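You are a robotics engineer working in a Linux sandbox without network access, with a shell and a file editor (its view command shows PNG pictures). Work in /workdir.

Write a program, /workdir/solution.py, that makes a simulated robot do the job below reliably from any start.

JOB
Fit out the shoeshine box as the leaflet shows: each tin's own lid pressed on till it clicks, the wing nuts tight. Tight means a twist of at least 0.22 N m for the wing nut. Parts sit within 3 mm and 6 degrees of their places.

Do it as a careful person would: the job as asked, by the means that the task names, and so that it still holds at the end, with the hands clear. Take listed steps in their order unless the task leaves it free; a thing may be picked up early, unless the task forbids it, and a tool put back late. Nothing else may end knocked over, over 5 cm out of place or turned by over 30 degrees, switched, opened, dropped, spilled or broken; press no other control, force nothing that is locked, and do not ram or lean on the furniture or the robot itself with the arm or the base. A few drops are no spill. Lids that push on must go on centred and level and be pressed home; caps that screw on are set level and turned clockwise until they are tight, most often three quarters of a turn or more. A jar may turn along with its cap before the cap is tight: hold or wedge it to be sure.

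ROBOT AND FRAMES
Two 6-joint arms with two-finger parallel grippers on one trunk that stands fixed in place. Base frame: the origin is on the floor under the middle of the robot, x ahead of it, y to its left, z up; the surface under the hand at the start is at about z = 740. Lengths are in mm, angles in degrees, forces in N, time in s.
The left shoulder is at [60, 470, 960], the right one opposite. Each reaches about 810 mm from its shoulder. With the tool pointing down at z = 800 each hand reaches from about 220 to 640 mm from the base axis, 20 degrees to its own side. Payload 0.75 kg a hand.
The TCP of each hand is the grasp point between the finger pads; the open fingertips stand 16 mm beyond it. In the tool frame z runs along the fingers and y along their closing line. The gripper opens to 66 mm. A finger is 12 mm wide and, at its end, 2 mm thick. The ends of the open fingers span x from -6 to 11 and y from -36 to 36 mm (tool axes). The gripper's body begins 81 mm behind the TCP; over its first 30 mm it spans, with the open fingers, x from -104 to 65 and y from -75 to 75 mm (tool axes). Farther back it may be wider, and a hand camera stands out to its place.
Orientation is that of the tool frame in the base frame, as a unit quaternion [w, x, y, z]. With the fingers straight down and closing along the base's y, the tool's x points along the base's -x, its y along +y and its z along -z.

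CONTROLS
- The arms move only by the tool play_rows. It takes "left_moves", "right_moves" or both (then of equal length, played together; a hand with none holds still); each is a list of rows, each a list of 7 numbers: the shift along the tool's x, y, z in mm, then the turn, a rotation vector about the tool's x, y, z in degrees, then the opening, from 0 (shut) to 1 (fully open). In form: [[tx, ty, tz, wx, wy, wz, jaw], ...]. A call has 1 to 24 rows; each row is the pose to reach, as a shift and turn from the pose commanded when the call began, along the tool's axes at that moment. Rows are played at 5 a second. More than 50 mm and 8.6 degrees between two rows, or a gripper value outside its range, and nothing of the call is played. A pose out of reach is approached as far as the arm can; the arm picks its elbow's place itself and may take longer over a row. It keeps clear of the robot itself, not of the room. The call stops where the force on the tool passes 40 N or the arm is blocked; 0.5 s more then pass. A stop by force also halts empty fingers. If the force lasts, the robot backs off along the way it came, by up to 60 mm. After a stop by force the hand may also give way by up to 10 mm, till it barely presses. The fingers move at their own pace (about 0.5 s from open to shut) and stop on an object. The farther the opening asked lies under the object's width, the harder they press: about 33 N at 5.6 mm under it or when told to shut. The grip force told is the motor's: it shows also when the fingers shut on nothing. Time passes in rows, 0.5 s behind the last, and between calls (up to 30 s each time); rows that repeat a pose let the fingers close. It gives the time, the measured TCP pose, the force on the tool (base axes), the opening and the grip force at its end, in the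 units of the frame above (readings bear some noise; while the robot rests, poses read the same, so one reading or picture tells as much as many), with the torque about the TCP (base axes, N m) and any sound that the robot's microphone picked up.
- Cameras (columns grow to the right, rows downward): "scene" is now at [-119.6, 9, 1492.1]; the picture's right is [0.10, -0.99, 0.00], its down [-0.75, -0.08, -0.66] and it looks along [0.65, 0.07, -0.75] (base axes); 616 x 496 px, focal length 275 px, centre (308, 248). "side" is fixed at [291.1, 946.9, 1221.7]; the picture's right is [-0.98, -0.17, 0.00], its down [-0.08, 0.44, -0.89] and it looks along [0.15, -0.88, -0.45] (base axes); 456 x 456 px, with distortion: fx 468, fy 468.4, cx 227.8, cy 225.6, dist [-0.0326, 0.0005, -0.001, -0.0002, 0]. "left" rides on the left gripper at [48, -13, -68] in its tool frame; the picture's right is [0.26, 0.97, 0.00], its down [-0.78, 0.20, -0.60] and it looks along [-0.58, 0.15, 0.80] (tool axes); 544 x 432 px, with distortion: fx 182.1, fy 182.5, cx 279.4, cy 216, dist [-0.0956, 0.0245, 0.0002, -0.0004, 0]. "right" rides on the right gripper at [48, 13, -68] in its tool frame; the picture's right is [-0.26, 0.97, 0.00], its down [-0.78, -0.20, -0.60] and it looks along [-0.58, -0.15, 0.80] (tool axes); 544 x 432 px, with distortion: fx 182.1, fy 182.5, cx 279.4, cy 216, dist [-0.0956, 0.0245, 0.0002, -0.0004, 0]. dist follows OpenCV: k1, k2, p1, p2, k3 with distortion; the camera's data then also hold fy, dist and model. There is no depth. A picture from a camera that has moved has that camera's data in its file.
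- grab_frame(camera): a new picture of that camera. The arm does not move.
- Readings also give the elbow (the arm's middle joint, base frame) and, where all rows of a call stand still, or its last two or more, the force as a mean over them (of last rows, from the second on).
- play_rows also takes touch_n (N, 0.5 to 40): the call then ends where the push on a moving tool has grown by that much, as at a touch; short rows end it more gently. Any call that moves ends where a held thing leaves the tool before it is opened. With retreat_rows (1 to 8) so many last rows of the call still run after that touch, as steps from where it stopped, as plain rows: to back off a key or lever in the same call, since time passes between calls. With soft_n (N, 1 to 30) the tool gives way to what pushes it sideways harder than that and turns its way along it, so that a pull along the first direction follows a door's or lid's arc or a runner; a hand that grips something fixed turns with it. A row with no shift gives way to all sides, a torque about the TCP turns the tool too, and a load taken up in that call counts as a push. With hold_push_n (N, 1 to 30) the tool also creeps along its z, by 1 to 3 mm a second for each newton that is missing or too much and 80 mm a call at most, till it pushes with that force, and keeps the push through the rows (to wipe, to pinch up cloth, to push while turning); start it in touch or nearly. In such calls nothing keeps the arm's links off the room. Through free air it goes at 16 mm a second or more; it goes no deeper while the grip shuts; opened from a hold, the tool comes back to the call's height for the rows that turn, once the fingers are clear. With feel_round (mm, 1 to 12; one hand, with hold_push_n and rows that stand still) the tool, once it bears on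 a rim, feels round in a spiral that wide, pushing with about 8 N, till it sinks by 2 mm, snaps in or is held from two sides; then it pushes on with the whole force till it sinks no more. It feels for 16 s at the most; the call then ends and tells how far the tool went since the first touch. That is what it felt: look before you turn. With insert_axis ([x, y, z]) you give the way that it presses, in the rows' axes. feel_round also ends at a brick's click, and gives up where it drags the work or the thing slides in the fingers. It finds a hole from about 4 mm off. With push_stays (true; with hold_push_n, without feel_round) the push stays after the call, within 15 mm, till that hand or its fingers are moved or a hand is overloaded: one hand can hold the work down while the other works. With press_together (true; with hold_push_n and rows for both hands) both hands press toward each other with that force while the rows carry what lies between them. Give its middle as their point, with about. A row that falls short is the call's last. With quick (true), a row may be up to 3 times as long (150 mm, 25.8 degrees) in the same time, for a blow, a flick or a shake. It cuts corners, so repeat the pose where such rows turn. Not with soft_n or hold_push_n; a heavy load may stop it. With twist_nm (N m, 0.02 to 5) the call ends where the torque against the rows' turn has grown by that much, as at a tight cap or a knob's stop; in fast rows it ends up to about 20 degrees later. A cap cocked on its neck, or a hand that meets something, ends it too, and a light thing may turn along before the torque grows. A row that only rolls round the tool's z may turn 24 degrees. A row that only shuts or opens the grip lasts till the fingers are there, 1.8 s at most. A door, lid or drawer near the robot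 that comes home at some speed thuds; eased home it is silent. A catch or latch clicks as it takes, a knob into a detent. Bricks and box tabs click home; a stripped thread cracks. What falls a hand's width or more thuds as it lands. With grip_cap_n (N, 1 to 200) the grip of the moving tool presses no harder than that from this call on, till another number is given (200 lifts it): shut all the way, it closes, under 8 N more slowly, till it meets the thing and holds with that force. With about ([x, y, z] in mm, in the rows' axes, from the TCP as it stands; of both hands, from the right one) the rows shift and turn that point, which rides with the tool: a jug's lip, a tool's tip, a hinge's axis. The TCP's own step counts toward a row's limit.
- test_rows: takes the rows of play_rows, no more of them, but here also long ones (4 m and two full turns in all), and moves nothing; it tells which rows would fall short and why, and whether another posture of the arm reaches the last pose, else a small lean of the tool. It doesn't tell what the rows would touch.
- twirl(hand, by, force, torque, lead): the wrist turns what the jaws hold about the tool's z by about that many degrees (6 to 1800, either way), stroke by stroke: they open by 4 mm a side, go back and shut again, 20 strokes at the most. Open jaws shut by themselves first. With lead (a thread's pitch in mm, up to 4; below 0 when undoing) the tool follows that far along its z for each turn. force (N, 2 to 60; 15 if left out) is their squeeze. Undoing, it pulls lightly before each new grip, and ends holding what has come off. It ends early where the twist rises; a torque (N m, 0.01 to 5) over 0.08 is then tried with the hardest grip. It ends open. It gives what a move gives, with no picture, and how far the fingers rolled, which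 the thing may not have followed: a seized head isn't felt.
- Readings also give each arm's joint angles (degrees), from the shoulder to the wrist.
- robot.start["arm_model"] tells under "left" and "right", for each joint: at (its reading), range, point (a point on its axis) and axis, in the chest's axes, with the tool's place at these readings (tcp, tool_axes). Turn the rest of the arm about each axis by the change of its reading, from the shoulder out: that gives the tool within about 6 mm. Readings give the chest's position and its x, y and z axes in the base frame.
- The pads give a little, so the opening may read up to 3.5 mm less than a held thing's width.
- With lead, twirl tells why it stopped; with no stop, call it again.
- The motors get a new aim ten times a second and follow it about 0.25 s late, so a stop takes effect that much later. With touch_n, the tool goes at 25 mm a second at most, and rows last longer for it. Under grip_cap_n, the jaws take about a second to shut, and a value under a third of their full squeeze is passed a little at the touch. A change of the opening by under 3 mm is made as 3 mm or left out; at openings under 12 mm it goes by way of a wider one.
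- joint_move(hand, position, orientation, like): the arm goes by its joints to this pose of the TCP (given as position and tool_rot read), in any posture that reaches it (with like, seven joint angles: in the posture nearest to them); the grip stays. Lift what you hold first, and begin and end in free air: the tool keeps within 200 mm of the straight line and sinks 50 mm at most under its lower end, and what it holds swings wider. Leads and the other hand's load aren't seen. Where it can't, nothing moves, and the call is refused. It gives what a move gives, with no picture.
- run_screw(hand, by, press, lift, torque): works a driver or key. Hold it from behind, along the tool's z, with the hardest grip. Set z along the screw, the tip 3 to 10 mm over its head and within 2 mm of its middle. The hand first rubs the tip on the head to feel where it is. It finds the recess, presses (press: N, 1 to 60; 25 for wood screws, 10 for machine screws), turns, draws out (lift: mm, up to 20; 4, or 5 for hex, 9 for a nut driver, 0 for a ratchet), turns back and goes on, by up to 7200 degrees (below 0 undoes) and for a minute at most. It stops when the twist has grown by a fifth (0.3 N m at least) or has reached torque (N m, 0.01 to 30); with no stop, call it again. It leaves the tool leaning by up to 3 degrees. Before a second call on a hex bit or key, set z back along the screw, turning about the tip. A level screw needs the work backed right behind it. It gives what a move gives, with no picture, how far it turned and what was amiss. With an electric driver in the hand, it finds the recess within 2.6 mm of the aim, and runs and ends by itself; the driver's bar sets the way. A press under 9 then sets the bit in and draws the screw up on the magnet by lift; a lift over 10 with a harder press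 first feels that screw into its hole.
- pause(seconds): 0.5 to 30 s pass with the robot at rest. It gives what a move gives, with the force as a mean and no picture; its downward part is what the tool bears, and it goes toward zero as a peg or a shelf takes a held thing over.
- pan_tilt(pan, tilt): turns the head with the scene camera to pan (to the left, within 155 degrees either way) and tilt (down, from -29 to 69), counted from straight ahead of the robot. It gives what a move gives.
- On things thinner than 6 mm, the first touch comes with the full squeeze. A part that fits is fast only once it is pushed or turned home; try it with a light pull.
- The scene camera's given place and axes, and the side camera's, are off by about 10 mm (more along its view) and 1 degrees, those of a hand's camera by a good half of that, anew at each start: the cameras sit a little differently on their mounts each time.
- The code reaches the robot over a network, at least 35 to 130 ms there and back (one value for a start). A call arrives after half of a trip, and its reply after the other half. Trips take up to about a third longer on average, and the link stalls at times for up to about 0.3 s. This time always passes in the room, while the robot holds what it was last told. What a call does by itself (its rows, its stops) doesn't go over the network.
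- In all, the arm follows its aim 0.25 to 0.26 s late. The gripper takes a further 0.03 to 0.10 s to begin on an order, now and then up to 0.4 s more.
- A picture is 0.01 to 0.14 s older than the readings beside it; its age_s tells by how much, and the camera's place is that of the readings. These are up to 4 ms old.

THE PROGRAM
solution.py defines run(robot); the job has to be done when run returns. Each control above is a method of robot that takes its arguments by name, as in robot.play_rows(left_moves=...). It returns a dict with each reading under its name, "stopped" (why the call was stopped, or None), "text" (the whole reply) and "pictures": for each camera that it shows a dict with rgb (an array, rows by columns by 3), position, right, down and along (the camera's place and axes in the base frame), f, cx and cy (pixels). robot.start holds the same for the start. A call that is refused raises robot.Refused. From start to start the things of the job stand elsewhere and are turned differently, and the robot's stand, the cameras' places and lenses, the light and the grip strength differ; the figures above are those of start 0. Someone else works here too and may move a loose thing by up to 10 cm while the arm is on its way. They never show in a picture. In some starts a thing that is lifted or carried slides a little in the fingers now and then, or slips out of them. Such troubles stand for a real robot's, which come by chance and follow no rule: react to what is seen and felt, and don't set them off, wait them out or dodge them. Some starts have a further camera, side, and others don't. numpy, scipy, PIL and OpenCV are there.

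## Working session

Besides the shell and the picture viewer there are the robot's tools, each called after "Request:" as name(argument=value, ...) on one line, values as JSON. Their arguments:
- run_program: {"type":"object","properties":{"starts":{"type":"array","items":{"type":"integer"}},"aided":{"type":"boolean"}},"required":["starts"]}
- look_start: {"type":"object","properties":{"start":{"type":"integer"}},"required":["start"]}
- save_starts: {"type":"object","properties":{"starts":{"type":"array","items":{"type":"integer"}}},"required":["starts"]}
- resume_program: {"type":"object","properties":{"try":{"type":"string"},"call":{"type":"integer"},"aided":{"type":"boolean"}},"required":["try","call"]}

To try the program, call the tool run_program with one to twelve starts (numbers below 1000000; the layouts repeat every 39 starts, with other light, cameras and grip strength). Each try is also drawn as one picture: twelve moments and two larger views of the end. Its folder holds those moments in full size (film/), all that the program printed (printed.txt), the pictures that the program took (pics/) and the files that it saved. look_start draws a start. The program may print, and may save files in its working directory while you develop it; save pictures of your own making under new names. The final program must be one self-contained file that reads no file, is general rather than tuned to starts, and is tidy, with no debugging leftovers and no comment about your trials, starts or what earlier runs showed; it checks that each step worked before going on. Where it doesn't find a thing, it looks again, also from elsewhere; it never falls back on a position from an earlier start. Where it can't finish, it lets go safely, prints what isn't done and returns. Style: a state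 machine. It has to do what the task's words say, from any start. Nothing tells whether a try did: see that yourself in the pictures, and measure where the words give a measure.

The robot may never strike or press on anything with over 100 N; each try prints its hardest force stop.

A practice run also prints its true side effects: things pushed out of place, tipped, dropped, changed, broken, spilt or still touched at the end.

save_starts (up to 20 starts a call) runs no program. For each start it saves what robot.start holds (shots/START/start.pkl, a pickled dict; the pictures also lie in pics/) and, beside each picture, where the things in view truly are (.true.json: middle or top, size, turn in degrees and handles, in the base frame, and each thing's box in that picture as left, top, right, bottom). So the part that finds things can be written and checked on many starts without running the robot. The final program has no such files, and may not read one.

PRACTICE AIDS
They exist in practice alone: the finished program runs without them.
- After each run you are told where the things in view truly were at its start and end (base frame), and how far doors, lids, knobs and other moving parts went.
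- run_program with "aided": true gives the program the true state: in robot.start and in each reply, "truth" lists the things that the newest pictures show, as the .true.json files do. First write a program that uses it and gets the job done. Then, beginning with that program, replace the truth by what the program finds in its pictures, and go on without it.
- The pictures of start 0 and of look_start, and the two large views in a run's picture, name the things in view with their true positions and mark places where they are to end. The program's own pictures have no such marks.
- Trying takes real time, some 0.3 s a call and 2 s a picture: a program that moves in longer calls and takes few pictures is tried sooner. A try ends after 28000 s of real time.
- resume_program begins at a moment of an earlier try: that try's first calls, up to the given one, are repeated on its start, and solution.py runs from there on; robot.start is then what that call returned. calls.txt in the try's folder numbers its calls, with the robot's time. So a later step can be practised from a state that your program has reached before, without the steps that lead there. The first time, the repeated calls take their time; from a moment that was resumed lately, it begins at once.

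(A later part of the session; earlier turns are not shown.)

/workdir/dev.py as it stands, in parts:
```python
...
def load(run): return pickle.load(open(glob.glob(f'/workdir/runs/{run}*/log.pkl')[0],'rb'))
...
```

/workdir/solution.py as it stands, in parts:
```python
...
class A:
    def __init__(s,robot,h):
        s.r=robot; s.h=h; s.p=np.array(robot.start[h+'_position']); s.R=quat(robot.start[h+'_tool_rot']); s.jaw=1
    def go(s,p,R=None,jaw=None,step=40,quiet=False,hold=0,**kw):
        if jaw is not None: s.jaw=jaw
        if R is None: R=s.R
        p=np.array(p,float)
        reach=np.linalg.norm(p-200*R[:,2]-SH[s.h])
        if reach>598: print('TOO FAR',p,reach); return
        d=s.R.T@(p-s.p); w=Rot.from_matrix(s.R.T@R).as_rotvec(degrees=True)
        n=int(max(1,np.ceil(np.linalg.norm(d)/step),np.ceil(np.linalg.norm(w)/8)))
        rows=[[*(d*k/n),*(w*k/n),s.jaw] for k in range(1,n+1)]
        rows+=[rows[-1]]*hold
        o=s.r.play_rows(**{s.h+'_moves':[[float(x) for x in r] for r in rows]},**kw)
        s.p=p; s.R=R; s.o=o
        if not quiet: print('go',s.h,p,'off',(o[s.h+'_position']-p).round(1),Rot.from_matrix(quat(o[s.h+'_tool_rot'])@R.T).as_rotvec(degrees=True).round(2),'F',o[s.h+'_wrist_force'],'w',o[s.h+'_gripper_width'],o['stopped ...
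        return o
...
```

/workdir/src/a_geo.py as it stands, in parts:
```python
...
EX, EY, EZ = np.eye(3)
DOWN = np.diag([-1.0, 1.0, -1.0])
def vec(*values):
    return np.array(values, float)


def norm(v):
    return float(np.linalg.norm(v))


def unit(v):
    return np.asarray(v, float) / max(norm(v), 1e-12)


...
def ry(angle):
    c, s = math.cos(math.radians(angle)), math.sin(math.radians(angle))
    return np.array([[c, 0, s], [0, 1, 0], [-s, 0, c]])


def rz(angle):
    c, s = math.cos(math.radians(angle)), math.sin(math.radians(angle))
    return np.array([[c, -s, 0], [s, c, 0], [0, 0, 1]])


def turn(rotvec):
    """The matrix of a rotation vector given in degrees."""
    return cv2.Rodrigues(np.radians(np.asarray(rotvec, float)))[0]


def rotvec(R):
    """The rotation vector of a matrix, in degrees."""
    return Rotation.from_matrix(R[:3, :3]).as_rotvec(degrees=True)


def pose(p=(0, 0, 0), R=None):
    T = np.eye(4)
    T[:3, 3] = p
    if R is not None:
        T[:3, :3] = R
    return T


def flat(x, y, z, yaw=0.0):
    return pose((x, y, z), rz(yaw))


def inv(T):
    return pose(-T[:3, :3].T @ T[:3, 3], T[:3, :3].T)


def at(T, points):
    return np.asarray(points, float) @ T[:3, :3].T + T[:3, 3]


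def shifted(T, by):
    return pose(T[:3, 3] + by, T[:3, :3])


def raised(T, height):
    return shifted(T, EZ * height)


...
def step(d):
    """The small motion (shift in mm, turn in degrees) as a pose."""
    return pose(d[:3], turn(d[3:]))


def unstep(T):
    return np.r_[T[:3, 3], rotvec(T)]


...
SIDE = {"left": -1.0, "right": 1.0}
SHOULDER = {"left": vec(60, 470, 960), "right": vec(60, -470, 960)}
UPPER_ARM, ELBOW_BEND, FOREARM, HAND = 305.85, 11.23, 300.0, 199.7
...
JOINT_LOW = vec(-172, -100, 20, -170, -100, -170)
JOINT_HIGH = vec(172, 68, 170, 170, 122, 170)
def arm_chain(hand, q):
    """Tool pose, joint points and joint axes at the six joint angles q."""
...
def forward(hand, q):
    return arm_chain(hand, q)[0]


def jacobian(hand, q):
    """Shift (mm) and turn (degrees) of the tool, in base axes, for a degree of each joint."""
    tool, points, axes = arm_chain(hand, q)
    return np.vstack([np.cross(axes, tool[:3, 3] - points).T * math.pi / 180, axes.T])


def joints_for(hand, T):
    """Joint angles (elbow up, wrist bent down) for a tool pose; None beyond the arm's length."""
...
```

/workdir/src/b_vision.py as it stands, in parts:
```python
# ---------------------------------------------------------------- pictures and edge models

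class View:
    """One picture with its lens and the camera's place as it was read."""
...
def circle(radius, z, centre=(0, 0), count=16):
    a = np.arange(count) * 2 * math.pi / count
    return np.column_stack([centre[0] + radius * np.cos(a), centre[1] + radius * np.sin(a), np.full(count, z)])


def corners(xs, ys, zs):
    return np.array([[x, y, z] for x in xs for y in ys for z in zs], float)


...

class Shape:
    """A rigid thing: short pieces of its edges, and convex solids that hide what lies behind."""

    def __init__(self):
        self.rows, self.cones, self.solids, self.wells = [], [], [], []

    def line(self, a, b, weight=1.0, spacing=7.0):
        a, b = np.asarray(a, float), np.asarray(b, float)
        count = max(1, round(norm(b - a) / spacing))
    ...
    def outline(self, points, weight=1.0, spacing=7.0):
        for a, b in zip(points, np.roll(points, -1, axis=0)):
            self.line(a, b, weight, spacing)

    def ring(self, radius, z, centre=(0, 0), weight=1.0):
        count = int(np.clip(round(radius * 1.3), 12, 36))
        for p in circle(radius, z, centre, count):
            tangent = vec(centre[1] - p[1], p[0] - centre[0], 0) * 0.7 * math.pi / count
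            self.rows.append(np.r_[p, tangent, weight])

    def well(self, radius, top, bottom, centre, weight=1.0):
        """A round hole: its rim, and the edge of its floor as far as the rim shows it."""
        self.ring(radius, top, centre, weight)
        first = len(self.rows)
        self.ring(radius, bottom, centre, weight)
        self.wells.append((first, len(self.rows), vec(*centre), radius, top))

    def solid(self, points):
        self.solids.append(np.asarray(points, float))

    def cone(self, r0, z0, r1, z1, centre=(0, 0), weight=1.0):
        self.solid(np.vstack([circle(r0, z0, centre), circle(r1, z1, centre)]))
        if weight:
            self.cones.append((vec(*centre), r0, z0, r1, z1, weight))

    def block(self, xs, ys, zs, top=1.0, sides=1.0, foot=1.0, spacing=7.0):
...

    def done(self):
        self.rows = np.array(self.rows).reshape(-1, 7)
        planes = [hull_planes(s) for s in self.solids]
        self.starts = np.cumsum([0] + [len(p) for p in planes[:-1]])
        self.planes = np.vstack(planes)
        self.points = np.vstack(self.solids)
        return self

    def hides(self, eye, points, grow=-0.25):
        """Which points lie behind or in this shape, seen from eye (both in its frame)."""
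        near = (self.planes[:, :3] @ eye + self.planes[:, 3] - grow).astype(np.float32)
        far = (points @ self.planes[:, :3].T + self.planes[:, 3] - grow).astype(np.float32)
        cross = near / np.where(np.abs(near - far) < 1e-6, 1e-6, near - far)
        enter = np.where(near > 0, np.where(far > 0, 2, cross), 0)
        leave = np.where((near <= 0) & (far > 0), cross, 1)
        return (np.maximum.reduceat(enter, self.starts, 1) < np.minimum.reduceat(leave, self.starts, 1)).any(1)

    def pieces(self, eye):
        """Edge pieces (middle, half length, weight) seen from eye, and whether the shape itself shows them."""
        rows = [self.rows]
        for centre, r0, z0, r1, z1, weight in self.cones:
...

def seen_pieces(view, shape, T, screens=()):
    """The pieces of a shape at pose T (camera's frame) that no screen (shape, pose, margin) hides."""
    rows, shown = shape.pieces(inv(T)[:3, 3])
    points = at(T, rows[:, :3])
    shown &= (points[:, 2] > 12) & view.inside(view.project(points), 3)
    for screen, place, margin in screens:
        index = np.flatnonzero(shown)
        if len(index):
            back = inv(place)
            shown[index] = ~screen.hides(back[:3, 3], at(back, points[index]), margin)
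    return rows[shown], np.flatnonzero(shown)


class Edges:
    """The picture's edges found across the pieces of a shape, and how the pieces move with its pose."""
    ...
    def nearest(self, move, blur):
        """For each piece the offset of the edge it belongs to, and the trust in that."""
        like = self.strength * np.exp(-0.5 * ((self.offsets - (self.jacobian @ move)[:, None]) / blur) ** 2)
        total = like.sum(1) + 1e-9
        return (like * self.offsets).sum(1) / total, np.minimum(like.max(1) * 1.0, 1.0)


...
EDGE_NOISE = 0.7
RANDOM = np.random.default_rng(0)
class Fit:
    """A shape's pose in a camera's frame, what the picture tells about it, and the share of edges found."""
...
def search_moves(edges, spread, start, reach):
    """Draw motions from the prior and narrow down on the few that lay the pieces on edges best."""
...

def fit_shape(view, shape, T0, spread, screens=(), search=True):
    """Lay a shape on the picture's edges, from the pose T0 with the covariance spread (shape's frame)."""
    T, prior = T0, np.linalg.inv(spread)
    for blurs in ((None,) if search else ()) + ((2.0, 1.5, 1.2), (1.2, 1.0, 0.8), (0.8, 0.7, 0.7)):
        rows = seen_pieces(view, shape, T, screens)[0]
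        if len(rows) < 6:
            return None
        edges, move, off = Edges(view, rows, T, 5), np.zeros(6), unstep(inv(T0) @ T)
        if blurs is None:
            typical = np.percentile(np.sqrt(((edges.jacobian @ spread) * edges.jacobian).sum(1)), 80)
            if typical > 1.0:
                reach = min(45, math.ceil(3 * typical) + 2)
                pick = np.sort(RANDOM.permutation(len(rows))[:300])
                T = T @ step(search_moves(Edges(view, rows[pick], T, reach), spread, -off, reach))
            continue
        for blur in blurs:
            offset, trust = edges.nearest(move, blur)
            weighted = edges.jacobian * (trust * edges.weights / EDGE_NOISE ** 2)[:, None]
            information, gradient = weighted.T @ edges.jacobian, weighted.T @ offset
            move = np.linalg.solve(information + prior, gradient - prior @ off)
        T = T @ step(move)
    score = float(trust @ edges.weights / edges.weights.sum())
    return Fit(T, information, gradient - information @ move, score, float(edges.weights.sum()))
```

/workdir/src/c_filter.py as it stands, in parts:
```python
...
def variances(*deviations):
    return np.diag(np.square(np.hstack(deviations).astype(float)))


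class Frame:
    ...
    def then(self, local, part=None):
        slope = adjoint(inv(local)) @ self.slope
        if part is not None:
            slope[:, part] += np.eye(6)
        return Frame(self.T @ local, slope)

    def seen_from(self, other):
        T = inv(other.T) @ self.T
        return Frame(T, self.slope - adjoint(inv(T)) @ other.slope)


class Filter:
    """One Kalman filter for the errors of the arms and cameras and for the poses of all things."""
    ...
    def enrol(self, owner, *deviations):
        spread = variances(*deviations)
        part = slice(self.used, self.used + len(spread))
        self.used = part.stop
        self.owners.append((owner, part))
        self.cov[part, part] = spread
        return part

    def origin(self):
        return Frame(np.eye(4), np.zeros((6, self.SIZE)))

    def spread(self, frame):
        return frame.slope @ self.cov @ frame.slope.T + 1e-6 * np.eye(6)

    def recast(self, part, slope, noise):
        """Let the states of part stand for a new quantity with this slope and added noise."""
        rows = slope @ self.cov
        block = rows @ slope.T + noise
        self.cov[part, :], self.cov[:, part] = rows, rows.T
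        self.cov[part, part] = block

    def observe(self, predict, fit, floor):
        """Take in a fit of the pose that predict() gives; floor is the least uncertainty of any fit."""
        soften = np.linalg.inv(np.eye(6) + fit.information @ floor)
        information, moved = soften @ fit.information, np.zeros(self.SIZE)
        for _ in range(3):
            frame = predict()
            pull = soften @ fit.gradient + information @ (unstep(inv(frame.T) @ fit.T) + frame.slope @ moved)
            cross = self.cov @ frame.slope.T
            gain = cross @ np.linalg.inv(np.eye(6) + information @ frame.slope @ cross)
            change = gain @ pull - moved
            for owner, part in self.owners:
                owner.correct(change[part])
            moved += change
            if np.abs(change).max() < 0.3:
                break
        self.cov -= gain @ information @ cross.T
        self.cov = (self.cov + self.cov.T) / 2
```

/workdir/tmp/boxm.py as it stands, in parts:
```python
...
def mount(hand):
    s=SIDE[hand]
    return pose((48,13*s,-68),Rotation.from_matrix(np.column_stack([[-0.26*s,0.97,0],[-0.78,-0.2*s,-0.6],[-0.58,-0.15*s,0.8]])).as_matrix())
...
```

```bash
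cd /workdir
python3 - <<'E'
s=open('/workdir/src/b_vision.py').read()
s=s.replace('''        self.points = np.vstack(self.solids)
        return self
''','''        self.points = np.vstack(self.solids)
        self.probes = np.vstack([hull_probes(s, spacing) for s in self.solids])
        self.probes = self.probes[np.unique(np.rint(self.probes * 2.5 / spacing), axis=0, return_index=True)[1]]
        self.low, self.high = self.points.min(0), self.points.max(0)
        self.middle, self.radius = (self.low + self.high) / 2, norm(self.high - self.low) / 2
        return self

    def distance(self, points, enough):
        """The least distance of points (in the shape's frame) from its solids, up to enough."""
        points = points[((points > self.low - enough) & (points < self.high + enough)).all(1)]
        if not len(points):
            return enough
        over = np.maximum.reduceat(points @ self.planes[:, :3].T + self.planes[:, 3], self.starts, 1)
        return min(enough, float(over.min()))
''').replace("def done(self):","def done(self, spacing=8.0):")
s=s.replace('''class Shape:''','''def hull_probes(points, spacing):
    """Points along the edges of a convex solid."""
    hull = ConvexHull(points)
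    edges = np.unique(np.sort(hull.simplices[:, [0, 1, 1, 2, 2, 0]].reshape(-1, 2), axis=1), axis=0)
    return np.vstack([np.linspace(points[a], points[b], 2 + int(norm(points[a] - points[b]) / spacing))
                      for a, b in edges])


class Shape:''')
s=s.replace('''def seen_pieces(''','''def gap_between(a, A, b, B, enough):
    """The clearance between shape a at pose A and shape b at pose B, up to enough."""
    if norm(at(A, a.middle) - at(B, b.middle)) > a.radius + b.radius + enough:
        return enough
    T = inv(B) @ A
    return min(b.distance(at(T, a.probes), enough), a.distance(at(inv(T), b.probes), enough))


def seen_pieces(''')
a=s.index("def fit_shape")
s=s[:a]+'''def settle_shape(view, shape, T, T0, prior, screens):
    """Draw a shape from T onto the nearest edges."""
    for blurs in ((2.0, 1.5, 1.2), (1.2, 1.0, 0.8), (0.8, 0.7, 0.7)):
        rows = seen_pieces(view, shape, T, screens)[0]
        if len(rows) < 6:
            return None
        edges, move, off = Edges(view, rows, T, 5), np.zeros(6), unstep(inv(T0) @ T)
        for blur in blurs:
            offset, trust = edges.nearest(move, blur)
            weighted = edges.jacobian * (trust * edges.weights / EDGE_NOISE ** 2)[:, None]
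            information, gradient = weighted.T @ edges.jacobian, weighted.T @ offset
            move = np.linalg.solve(information + prior, gradient - prior @ off)
        T = T @ step(move)
    amount = float(edges.weights.sum()) + 1e-6
    return Fit(T, information, gradient - information @ move, float(trust @ edges.weights) / amount, amount)


def fit_shape(view, shape, T0, spread, screens=(), good=0.7):
    """Lay a shape on the picture's edges, from the pose T0 with the covariance spread (shape's frame)."""
    T, prior, best = T0, np.linalg.inv(spread), None
    for _ in range(3):
        rows = seen_pieces(view, shape, T, screens)[0]
        if len(rows) < 6:
            break
        rows = rows[np.sort(RANDOM.permutation(len(rows))[:300])]
        slopes = Edges(view, rows, T, 1).jacobian
        typical = np.percentile(np.sqrt(((slopes @ spread) * slopes).sum(1)), 80)
        if typical > 1.0:
            reach = min(45, math.ceil(3 * typical) + 2)
            T = T @ step(search_moves(Edges(view, rows, T, reach), spread, -unstep(inv(T0) @ T), reach))
        fit = settle_shape(view, shape, T, T0, prior, screens)
        if fit and (best is None or fit.score > best.score):
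            best = fit
        if not fit or best.score > good or typical < 4.0:
            break
        T = fit.T
    return best
'''
open('/workdir/src/b_vision.py','w').write(s)
s=open('/workdir/src/c_filter.py').read()
a=s.index("    def recast"); b=s.index("    def observe")
s=s[:a]+'''    def loosen(self, part, *deviations):
        self.cov[part, part] += variances(*deviations)

    def fade(self, part, share):
        """Keep only this share of what is known about some states."""
        self.cov[part, :] *= share
        self.cov[:, part] *= share

'''+s[b:]
open('/workdir/src/c_filter.py','w').write(s)
E
./py -c "
import pickle
print({k:{a:round(float(b),2) for a,b in v.items()} for k,v in pickle.load(open('tmp/par.pkl','rb')).items()})"
cat > src/d_shapes.py <<'E'


# ---------------------------------------------------------------- the things and the gripper (mm)

TABLE_Z = 740.0
DECK_Z, POCKET_Z, WALL_Z, GABLE_Z, STUD_Z = 12.0, 6.0, 43.7, 121.7, 149.6
STUD_X, ROW_Y, POCKET_X, CROSS_X, DAUBER_X = 148.0, 39.0, 95.0, 47.0, 21.0
PEG_LENGTH, BAR_HEIGHT = 12.0, 16.0


def box_shape():
    """Origin under its middle, x along it, the tins' row and the label toward -y."""
    s = Shape()
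    x_out, x_in, y_out, y_in, y_top, y_foot = 153.0, 143.15, 85.8, 76.1, 25.7, 75.8
    s.outline([(-x_out, -y_out, 0), (x_out, -y_out, 0), (x_out, y_out, 0), (-x_out, y_out, 0)])
    s.outline([(-x_in, -y_in, DECK_Z), (x_in, -y_in, DECK_Z), (x_in, y_in, DECK_Z), (-x_in, y_in, DECK_Z)])
    s.solid(corners((-x_in, x_in), (-y_in, y_in), (0, POCKET_Z - 0.5)))
    for a in (-1, 1):
        s.solid(corners((-x_out, x_out), (a * y_out, a * y_in), (0, WALL_Z)))
        s.line((-x_out, a * y_out, WALL_Z), (x_out, a * y_out, WALL_Z))
        s.line((-x_in, a * y_in, WALL_Z), (x_in, a * y_in, WALL_Z))
        faces = (a * x_out, a * x_in)
        s.solid(np.vstack([corners(faces, (-y_foot, y_foot), (0, WALL_Z)), corners(faces, (-y_top, y_top), [GABLE_Z])]))
        s.outline(corners(faces, (-y_top, y_top), [GABLE_Z])[[0, 1, 3, 2]])
        s.cone(2.9, GABLE_Z, 2.9, STUD_Z, (a * STUD_X, 0))
        s.ring(2.9, STUD_Z, (a * STUD_X, 0))
        s.well(19.9, DECK_Z, POCKET_Z, (a * POCKET_X, ROW_Y))
        s.well(6.0, DECK_Z, POCKET_Z, (a * DAUBER_X, ROW_Y))
        for b in (-1, 1):
            s.line((a * x_out, b * y_out, 0), (a * x_out, b * y_out, WALL_Z))
            s.line((a * x_in, b * y_in, DECK_Z), (a * x_in, b * y_in, WALL_Z))
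            s.line((a * x_out, b * y_out, WALL_Z), (a * x_out, b * y_foot, WALL_Z))
            s.block((a * x_in, a * (x_in - 9)), (b * 2.5, b * 8.5), (DECK_Z, WALL_Z), foot=0)
            for x in faces:
                s.line((x, b * y_foot, WALL_Z), (x, b * y_top, GABLE_Z))
            for c in (-1, 1):
                s.block(a * CROSS_X + c * vec(2.5, 8.5), (b * y_in, b * (y_in - 6)), (DECK_Z, WALL_Z), foot=0)
    for x in (-POCKET_X, 0, POCKET_X):
        s.well(28.3, DECK_Z, POCKET_Z, (x, -ROW_Y))
    return s.done()


def divider_shape(half, notches, notches_up):
    s = Shape()
    whole, notched = (0, 36) if notches_up else (36, 0)
    cuts = [-half] + [x + side for x in notches for side in (-2.5, 2.5)] + [half]
    s.solid(corners((-half, half), (-2, 2), (whole, 18)))
    for xs in zip(cuts[::2], cuts[1::2]):
        s.solid(corners(xs, (-2, 2), (18, notched)))
    for y in (-2.05, 2.05):
        s.line((-half, y, whole), (half, y, whole))
        for a, b in zip(cuts[::2], cuts[1::2]):
            s.line((a + 2, y, notched), (b - 2, y, notched))
        for x in (-half, half):
            s.line((x, y, 0), (x, y, 36))
        for x in cuts[1:-1]:
            s.line((x, y, 18), (x, y, 18 + (notched - 18) * 0.85), spacing=5)
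        for x in notches:
            s.line((x - 2.5, y, 18), (x + 2.5, y, 18))
    for x in (-half, half):
        s.line((x, -2, 36), (x, 2, 36), 2)
    return s.done()


def tin_shape():
    s = Shape()
    s.cone(27.2, 0, 27.2, 22)
    s.ring(27.2, 0)
    s.ring(27.2, 13, weight=0.5)
    s.ring(27.0, 22)
    return s.done()


def lid_shape():
    s = Shape()
    s.cone(28.8, 0, 28.8, 10)
    s.ring(28.8, 0)
    s.ring(28.6, 10)
    s.ring(25.0, 10, weight=0.7)
    return s.done()


def bottle_shape():
    s = Shape()
    s.cone(19, 0, 19, 54)
    s.cone(19, 54, 13, 65)
    s.cone(14, 65, 13, 88)
    for radius, z, weight in ((18.5, 0, 0.5), (19, 12, 1), (19, 45, 1), (19, 54, 0.5), (14, 65, 1), (13, 88, 0.5)):
        s.ring(radius, z, weight=weight)
    return s.done()


def dauber_shape():
    s = Shape()
    s.cone(5.4, 0, 5.4, 57)
    s.cone(10.4, 57, 10.4, 68.3)
    s.cone(10.4, 68.3, 12.6, 84)
    for radius, z, weight in ((5.4, 0, 1), (10.4, 57, 0.5), (10.4, 68.3, 1), (12.6, 84, 1)):
        s.ring(radius, z, weight=weight)
    return s.done()


def nut_shape():
    s = Shape()
    s.cone(8.8, 0, 7.15, 11)
    s.ring(8.8, 0)
    s.ring(7.15, 11)
    s.ring(3.2, 11, weight=2)
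    wing = [(8.4, 0.6), (14.2, 6.0), (18.0, 15.0), (15.1, 19.4), (9.6, 19.0), (6.5, 11.0)]
    for a in (-1, 1):
        s.solid([(a * x, y, z) for x, z in wing for y in (-1.56, 1.56)])
        for y in (-1.56, 1.56):
            for (x0, z0), (x1, z1) in zip(wing, wing[1:]):
                s.line((a * x0, y, z0), (a * x1, y, z1), spacing=3)
    return s.done(5)


def plank_shape(half_length, half_width, height, holes):
    s = Shape()
    s.block((-half_length, half_length), (-half_width, half_width), (0, height))
    for x, radius in holes:
        s.ring(radius, height, (x, 0), 2)
    return s.done()


def rounded(half_length, half_width, radius, z):
    rim = circle(radius, z, count=16) @ rz(11.25).T
    return rim + np.sign(rim) * vec(half_length - radius, half_width - radius, 0)


def pad_shape():
    """Origin at the height of its pegs' ends."""
    s = Shape()
    s.solid(np.vstack([rounded(75, 28, 13, PEG_LENGTH), rounded(75, 28, 13, 21)]))
    s.solid(np.vstack([rounded(74, 27.3, 12, 21), rounded(74, 27.3, 12, 24.5)]))
    s.outline(rounded(75, 28, 13, PEG_LENGTH))
    s.outline(rounded(74, 27.3, 12, 24.5))
    for x in (-45, 45):
        s.cone(3.5, 0, 3.5, PEG_LENGTH, (x, 0))
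    return s.done()


def rack_shape():
    s = Shape()
    s.block((-75, 75), (-61.7, 61.7), (0, 6), sides=0)
    for xs in ((-60, -40), (40, 60)):
        for ys in ((-61.7, -45), (-39, -3), (3, 39), (45, 61.7)):
            s.block(xs, ys, (6, 18), foot=0.5)
    return s.done()


def finger_edges(opening):
    """The fingers' edges and screw holes in the tool frame, to find the hand camera's place on its mount."""
    s = Shape()
    for side in (-1, 1):
        def on(x, z, out=0.0):
            return vec(x, side * (opening / 2 + 0.1 * (16 - z) + out), z)
        for a, b in ((on(-2.5, 16.1), on(7.4, 16.1)), (on(-2.5, 16.1), on(-26.2, -49.6)),
                     (on(1.26, -1.45), on(-18.25, -55.5)), (on(1.26, -1.45), on(9.5, -43.1)),
                     (on(-18.25, -55.5), on(10.4, -55.6)), (on(7.4, 16.1, 2.0), on(16.8, -31.6, 18.5))):
            s.line(a, b, spacing=4)
        s.line(on(7.4, 16.1), on(18.4, -39.3), 0.5, 4)
        for x in (-12.8, -0.8, 11.2):
            for c, d, _ in circle(1.0, 0, count=8):
                s.rows.append(np.r_[on(x + c, -61.9) + EZ * d, -0.4 * d, 0, 0.4 * c, 1])
        s.solid([on(-2.3, 16.1, 0.1), on(7.2, 16.1, 0.1), on(7.2, 16.1, 0.5), on(18.1, -39.3, 0.1),
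                 on(16.3, -31.6, 17.5), on(15.4, -39.3, 0.1)])
        for profile, inner in ((((18.4, -39.6), (26.4, -47.6), (26.4, -54.6), (20.4, -59.6), (16.4, -51.6)), 0.2),
                               (((19.4, -57.6), (19.4, -81.6), (-16.6, -81.6), (-16.6, -57.6)), 1.5)):
            s.solid([on(x, z, out) for x, z in profile for out in (inner, 21)])
    return s.done()


@functools.lru_cache(maxsize=None)
def fingers_shape(opening):
    s = Shape()
    for side in (-1, 1):
        def level(xs, inner, outer, *zs):
            return corners(xs, side * (opening / 2 + vec(inner, outer)), zs)
        waist = level((-24, 19), 5.5, 27, -42)
        s.solid(np.vstack([level((-2.5, 7.4), 0, 2, 16), waist]))
        s.solid(np.vstack([waist, level((-27, 27), 6, 31, -50, -56), level((-24, 21), 7, 31, -80)]))
    return s.done(6)


def hand_shape():
    """The gripper without its fingers: rail, cameras and wrist."""
    s = Shape()
    s.solid(corners((-35, 27), (-75, 75), (-108, -77)))
    s.solid(corners((-104, -30), (-25, 25), (-130, -81)))
    s.solid(corners((33, 65), (-26, 26), (-100, -58)))
    s.solid(np.vstack([circle(48, -100, count=8), circle(48, -235, count=8)]))
    return s.done(14)


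def link_shape(length, radius):
    s = Shape()
    s.solid(np.vstack([circle(radius, -radius, count=8), circle(radius, length + radius / 2, count=8)]))
    return s.done(25)


HAND_SHAPE, FOREARM_SHAPE, UPPER_ARM_SHAPE = hand_shape(), link_shape(FOREARM, 40), link_shape(UPPER_ARM, 50)
SHAPES = {
    "box": box_shape(),
    "long": divider_shape(141, (-CROSS_X, CROSS_X), True),
    "short": divider_shape(75, (0,), False),
    "tin": tin_shape(),
    "lid": lid_shape(),
    "bottle": bottle_shape(),
    "dauber": dauber_shape(),
    "bar": plank_shape(166, 27, BAR_HEIGHT, ((-STUD_X, 3.5), (-45, 4), (45, 4), (STUD_X, 3.5))),
    "nut": nut_shape(),
    "pad": pad_shape(),
    "rack": rack_shape(),
    "rest": plank_shape(140.5, 36.4, 20, ()),
}
E
sed -i '1s/^/import functools\n/' src/a_geo.py
cat > src/e_cell.py <<'E'


# ---------------------------------------------------------------- the arms, the things and looking at them

FULL_OPENING = 66.0
FLAT = 0.02


class Thing:
    """A thing's pose: on the table, in a hand or in the box, whichever is its parent."""

    def __init__(self, cell, name, kind, colour=None):
        self.filter, self.name, self.kind, self.colour = cell.filter, name, kind, colour
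        self.shape, self.parent, self.local = SHAPES[kind], None, None
        self.part = self.filter.enrol(self, np.zeros(6))

    def correct(self, change):
        if self.local is not None:
            self.local = self.local @ step(change)

    def put(self, parent, local, *deviations):
        self.parent, self.local = parent, local
        self.filter.fade(self.part, 0.0)
        self.filter.loosen(self.part, *deviations)

    @property
    def known(self):
        return self.local is not None

    @property
    def T(self):
        return self.parent.T @ self.local if self.parent else self.local

    def frame(self):
        return (self.parent.frame() if self.parent else self.filter.origin()).then(self.local, self.part)


class Mount:
    """Where a camera truly sits in the frame that carries it."""

    def __init__(self, cell, local, *deviations):
        self.local, self.part = local, cell.filter.enrol(self, *deviations)

    def correct(self, change):
        self.local = self.local @ step(change)


class Arm:
    """One arm: the errors of its readings, the slack of its joints, and its moves."""

    DRIFT = vec(0.05, 0.08, 0.08, 0.15, 0.15, 0.15)

    def __init__(self, cell, hand):
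        self.cell, self.hand, self.filter = cell, hand, cell.filter
        start = cell.robot.start
        self.take_readings(start)
        self.opening, self.held = FULL_OPENING, None
        self.band = vec(0.25, 0.65, 0.6, 0.75, 0.38, 0.45)
        self.slack = joints_for(hand, pose(self.read[:3, 3] + 6.5 * EZ, DOWN)) - self.q
        self.heading = np.zeros(6)
        self.offsets, self.drift = np.zeros(6), np.zeros(6)
        self.part = self.filter.enrol(self, (0.8, 0.6, 0.7, 2.2, 1.9, 2.8), self.DRIFT)
        self.base = Mount(cell, pose(SHOULDER[hand]), (6, 3, 2, 0.3, 0.3, 0.01))
        self.camera_read = inv(self.read) @ View(start["pictures"][hand]).read
        self.camera = Mount(cell, self.camera_read, (3.5, 3.5, 5.5, 0.4, 0.4, 0.4))

    def take_readings(self, reply):
        w, x, y, z = reply[self.hand + "_tool_rot"]
        self.locate(pose(reply[self.hand + "_position"], Rotation.from_quat([x, y, z, w]).as_matrix()))
        self.width = reply[self.hand + "_gripper_width"]
        self.force = vec(*reply[self.hand + "_wrist_force"])

    def locate(self, read):
        self.read, self.q = read, joints_for(self.hand, read)

    def correct(self, change):
        self.offsets, self.drift = self.offsets + change[:6], self.drift + change[6:]

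    def tool_at(self, q):
        """The tool's true pose when the joints read q."""
        return self.base.local @ pose(-SHOULDER[self.hand]) @ forward(self.hand, q + self.offsets + self.drift)

    @property
    def T(self):
        return self.tool_at(self.q)

    def frame(self):
        q = self.q + self.offsets + self.drift
        tool, slopes = forward(self.hand, q), jacobian(self.hand, q)
        frame = self.filter.origin().then(self.base.local, self.base.part).then(pose(-SHOULDER[self.hand]) @ tool)
        frame.slope[:, self.part] += np.tile(np.vstack([tool[:3, :3].T @ slopes[:3], tool[:3, :3].T @ slopes[3:]]), 2)
        return frame

    def camera_frame(self):
        return self.frame().then(self.camera.local, self.camera.part)

    def joints(self, T):
        """The readings at which the tool truly has the pose T; None where the arm can't get there."""
        q = joints_for(self.hand, pose(SHOULDER[self.hand]) @ inv(self.base.local) @ T)
        if q is None:
            return None
        q = q - self.offsets - self.drift
        return q if (q > JOINT_LOW).all() and (q < JOINT_HIGH).all() else None

    def bodies(self, q=None, opening=None):
        """The shapes of fingers, hand, forearm and upper arm with their poses."""
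        q = self.q if q is None else q
        tool, points = self.tool_at(q), arm_chain(self.hand, q + self.offsets)[1]
        opening = self.width if opening is None else opening
        return [(fingers_shape(round(max(opening, 0))), tool), (HAND_SHAPE, tool),
                (FOREARM_SHAPE, pointing(points[2], points[3])), (UPPER_ARM_SHAPE, pointing(points[1], points[2]))]

    def rows(self, path, opening):
        """Rows that take the joints along path: each joint is led by its slack, the way it has to go."""
        begin = inv(forward(self.hand, self.q + self.slack))
        here, slack, heading, rows = self.q.copy(), self.slack.copy(), np.zeros(6), []
        for q in path:
            moving = np.abs(q - here) > 0.025
            heading[moving] = np.sign(q - here)[moving]
            slack[moving], here[moving] = (heading * self.band)[moving], q[moving]
            rows.append(np.r_[unstep(begin @ forward(self.hand, here + slack)), opening / FULL_OPENING].tolist())
        return rows, here + slack, heading

    def arrived(self, reply, aim, heading, free):
        """Take in the readings after a move and learn from them how far each joint trails its aim."""
        before = self.q
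        self.take_readings(reply)
        went, self.slack = self.q - before, aim - self.q
        if free:
            moved = (went * heading > 0.06) | (np.abs(went) > 1.0)
            turned = (heading * self.heading < 0) & (np.abs(went) < 2.0)
            beyond = self.slack * heading - self.band
            learn = turned & (moved | (beyond > 0))
            self.band[learn] = np.clip(self.band + 0.3 * beyond, 0.1, 1.3)[learn]
            self.slack[moved], self.heading[moved] = (heading * self.band)[moved], heading[moved]
        else:
            self.heading[:] = 0
        keep = math.exp(-norm(went) / 40 - 0.01)
        drift = slice(self.part.start + 6, self.part.stop)
        self.drift *= keep
        self.filter.fade(drift, keep)
        self.filter.loosen(drift, self.DRIFT * math.sqrt(1 - keep ** 2))

    def follow(self, path, opening=None, free=True, **options):
        return self.cell.play({self: (path, self.opening if opening is None else opening)}, free, **options)

    def line(self, T, pace=20.0, start=None):
        """Joint readings along the straight way to T, about pace mm apart; None where it leaves the reach."""
        start = self.T if start is None else start
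        way, twist = T[:3, 3] - start[:3, 3], rotvec(start[:3, :3].T @ T[:3, :3])
        count = max(1, math.ceil(norm(way) / pace), math.ceil(norm(twist) / min(6.0, pace)))
        path = [self.joints(pose(start[:3, 3] + way * share, start[:3, :3] @ turn(twist * share)))
                for share in np.arange(1, count + 1) / count]
        return None if any(q is None for q in path) else path

    def go(self, T, pace=20.0, opening=None, free=True, **options):
        path = self.line(T, pace)
        if path is None:
            raise Trouble(f"the {self.hand} arm can't reach there")
        return self.follow(path, opening, free, **options)

    def grip(self, opening, **options):
        return self.follow([self.q] * 2, opening, False, **options)


def pointing(start, end):
    z = unit(end - start)
    x = unit(np.cross(z, EY + 0.01 * EX))
    return pose(start, np.column_stack([x, np.cross(z, x), z]))


class Trouble(Exception):
    """A step did not go as planned."""


class Cell:
    """The robot and everything that is known about the things before it."""

    def __init__(self, robot):
        self.robot, self.filter = robot, Filter()
        self.arms = {hand: Arm(self, hand) for hand in SIDE}
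        self.head = Mount(self, np.eye(4), (8, 8, 12, 1, 1, 1))
        self.things = []

    def add(self, name, kind, colour=None):
        self.things.append(Thing(self, name, kind, colour))
        return self.things[-1]

    def play(self, moves, free=True, **options):
        """Play equally long paths on one or both arms; moves maps an arm to its path and opening."""
        length = len(next(iter(moves.values()))[0])
        for first in range(0, length, 24):
            plans = {arm: arm.rows(path[first:first + 24], opening) for arm, (path, opening) in moves.items()}
            reply = self.robot.play_rows(**{arm.hand + "_moves": plan[0] for arm, plan in plans.items()}, **options)
            for arm, (_, aim, heading) in plans.items():
                arm.opening = moves[arm][1]
                arm.arrived(reply, aim, heading, free and not reply["stopped"])
            if reply["stopped"]:
                break
        return reply

    def picture(self, arm=None):
        """A new picture from a hand's camera or the head's, with a function that gives the camera's frame."""
        name = arm.hand if arm else "scene"
        view = View(self.robot.grab_frame(camera=name)["pictures"][name])
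        view.arm = arm
        if arm:
            before = arm.q
            arm.locate(view.read @ inv(arm.camera_read))
            arm.slack += before - arm.q
            view.frame = arm.camera_frame
        else:
            view.frame = lambda: self.filter.origin().then(view.read).then(self.head.local, self.head.part)
        return view

    def screens(self, view, but=None):
        """All that may hide something in a view, in the camera's frame."""
        back, found = inv(view.frame().T), []
        for arm in self.arms.values():
            if arm is view.arm:
                found.append((arm.bodies()[0][0], back @ arm.T, 0.7))
            else:
                found += [(shape, back @ T, 6.0) for shape, T in arm.bodies()]
        return found + [(t.shape, back @ t.T, 0.3) for t in self.things if t.known and t is not but]

    def measure(self, view, thing, least=0.5):
        """Fit a thing in a view and take the fit in if it is good. Gives the fit, or None if too little shows."""
        def predict():
            return thing.frame().seen_from(view.frame())
        frame = predict()
        fit = fit_shape(view, thing.shape, frame.T, self.filter.spread(frame), self.screens(view, thing))
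        if fit is None or fit.amount < 5:
            return None
        if fit.score > least:
            distance = norm(at(fit.T, thing.shape.middle))
            self.filter.observe(predict, fit, variances([0.08 + distance / 1500] * 3, [0.06] * 3))
        return fit

    def measure_fingers(self, view):
        """Find the camera's place on its mount from the fingers in its picture."""
        def predict():
            return view.arm.frame().seen_from(view.frame())
        frame = predict()
        fit = fit_shape(view, finger_edges(view.arm.width), frame.T, self.filter.spread(frame), good=0.78)
        if fit and fit.score > 0.66:
            self.filter.observe(predict, fit, variances([0.35] * 3, [0.15] * 3))
        return fit

    def look(self, arm, *things):
        view = self.picture(arm)
        return [self.measure(view, thing) for thing in things]
E
cat > src/z_dev.py <<'E'


# ================================================================ DEV ONLY
import pickle, time, traceback
LOG = []
np.set_printoptions(precision=2, suppress=True, linewidth=200)
def _strip(o):
    o = dict(o)
    if 'pictures' in o: o['pictures'] = {k: {a: (b if a != 'rgb' else cv2.imencode('.png', np.asarray(b))[1]) for a, b in v.items()} for k, v in o['pictures'].items() if k != 'side'}
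    return o
class Rec:
    def __init__(s, r):
        s._r = r; s.start = r.start; s.Refused = r.Refused; LOG.append(('start', {}, _strip(r.start))); s.truth = {}; s.note(r.start)
    def note(s, o):
        if o.get('truth'): s.last_truth = o['truth']
        if 'clock' in o: s.clock = o['clock']
    def __getattr__(s, n):
        f = getattr(s._r, n)
        def g(**k):
            o = f(**k); LOG.append((n, k, _strip(o))); s.note(o)
            extra = [l for l in o['text'].split('\n') if l and not l.startswith(('clock', 'left_', 'right_', 'chest', 'head pan', 'left joints allow', 'right joints allow', 'taken'))]
            if o.get('stopped') or extra: say('   !!', n, o.get('stopped'), extra)
            return o
        return g
def say(*a): print('[%d]' % (len(LOG) - 1), *a)
def run(robot):
    t = time.time(); c = time.process_time()
    try: main(Rec(robot))
    except BaseException: traceback.print_exc(file=__import__('sys').stdout)
    finally:
        print('calls', len(LOG), 'real %.0f cpu %.0f' % (time.time() - t, time.process_time() - c))
        if not getattr(robot, 'replay', False): pickle.dump(LOG, open('log.pkl', 'wb'))
def kind_of(n):
    for w in ('box', 'long', 'short', 'lid', 'tin', 'bottle', 'dauber', 'bar', 'pad'):
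        if w in n: return w
def tpose(t): return flat(t['centre'][0], t['centre'][1], t['foot_top_z'][0], t['yaw'])
E
cat > build.sh <<'E'
#!/bin/sh
# build.sh [exp file]: dev build
cd /workdir; cat src/[a-y]_*.py src/z_dev.py $1 > solution.py; python3 -m py_compile solution.py && wc -l solution.py
E
chmod +x build.sh
cat > exp/e4.py <<'E'
def ori(az,tilt,roll=0): return rz(az)@ry(-tilt)@rz(roll)@DOWN
def setup(robot):
    cell=Cell(robot); L,R=cell.arms['left'],cell.arms['right']
    T={}
    for t in robot.start['truth']:
        th=cell.add(t['name'],kind_of(t['name'])); th.put(None,tpose(t),3,3,FLAT,FLAT,FLAT,1); T.setdefault(th.kind,[]).append(th)
    for a in (L,R):
        s=-SIDE[a.hand]
        a.go(pose((300,s*400,1020),DOWN),35)
        for op in (66,50,40):
            a.grip(op); f=cell.measure_fingers(cell.picture(a)); say(a.hand,'fingers %.2f'%f.score,unstep(inv(a.camera_read)@a.camera.local))
        for p,az,t,roll in [((380,130,980),-45,15,0),((420,110,950),-45,25,60),((400,80,940),-45,35,0)]:
            a.go(pose((p[0],s*p[1],p[2]),ori(s*az,t,s*roll)),30,66)
            v=cell.picture(a); r=[cell.measure(v,t) for t in T['box']+T['bar']+T['bottle']+T['long']]
            say([f and '%.2f/%.0f'%(f.score,f.amount) for f in r],a.offsets)
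        a.go(pose((300,s*400,1020),DOWN),35)
    return cell,L,R,T
def main(robot):
    cell,L,R,T=setup(robot)
    rng=np.random.default_rng(1)
    for a in (L,R):
        s=-SIDE[a.hand]
        for P in (pose((420,s*60,930),ori(-45*s,25)),pose((400,s*200,930),DOWN)):
            for k in range(5):
                if k: P=shifted(P,rng.normal(size=3)*1.5)
                for it in range(3):
                    a.go(P,25); e=unstep(inv(P)@a.T); cell.picture(a); e2=unstep(inv(P)@a.T)
                    say(a.hand,k,it,e,e2[:3],'dq',a.q-a.joints(P),'band',a.band)
            for k in range(4):
                P=raised(P,-4); a.go(P,2); say('down',unstep(inv(P)@a.T))
            P=raised(P,-16); a.go(P,4); say('down',unstep(inv(P)@a.T))
        a.go(pose((300,s*400,1020),DOWN),35)
E
./build.sh exp/e4.py; time ./py -c "import solution"
```

```text
{'bottle': {'r': 19.0, 'z1': 54.0, 'r2': 13.0, 'z2': 64.9, 'rc': 14.03, 'rt': 13.0, 'h': 88.0, 'za': 18.5, 'zb': 12.0, 'zc': 45.0, 'zd': 48.0}, 'rack': {'L': 75.0, 'W': 61.58, 'h': 6.54, 'x0': 40.17, 'x1': 59.84, 'zr': 17.82, 'g': 3.27, 'We': 61.8}, 'rest': {'L': 140.51, 'W': 36.37, 'h': 19.94, 'x1': 114.83, 'x2': 59.47, 'x3': -3.0, 'x4': -93.0, 'r': 6.29, 'r2': 4.0}, 'nut': {'r0': 8.82, 'r1': 7.15, 'h': 11.04, 'rh': 3.19, 't': 1.56, 'xa': 6.48, 'za': 0.51, 'xb': 14.19, 'zb': 5.98, 'xc': 17.99, 'zc': 14.96, 'xd': 15.01, 'zd': 19.3, 'xe': 9.57, 'ze': 19.01}}
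1078 solution.py
real	0m0.643s
user	0m0.463s
sys	0m0.083s
```

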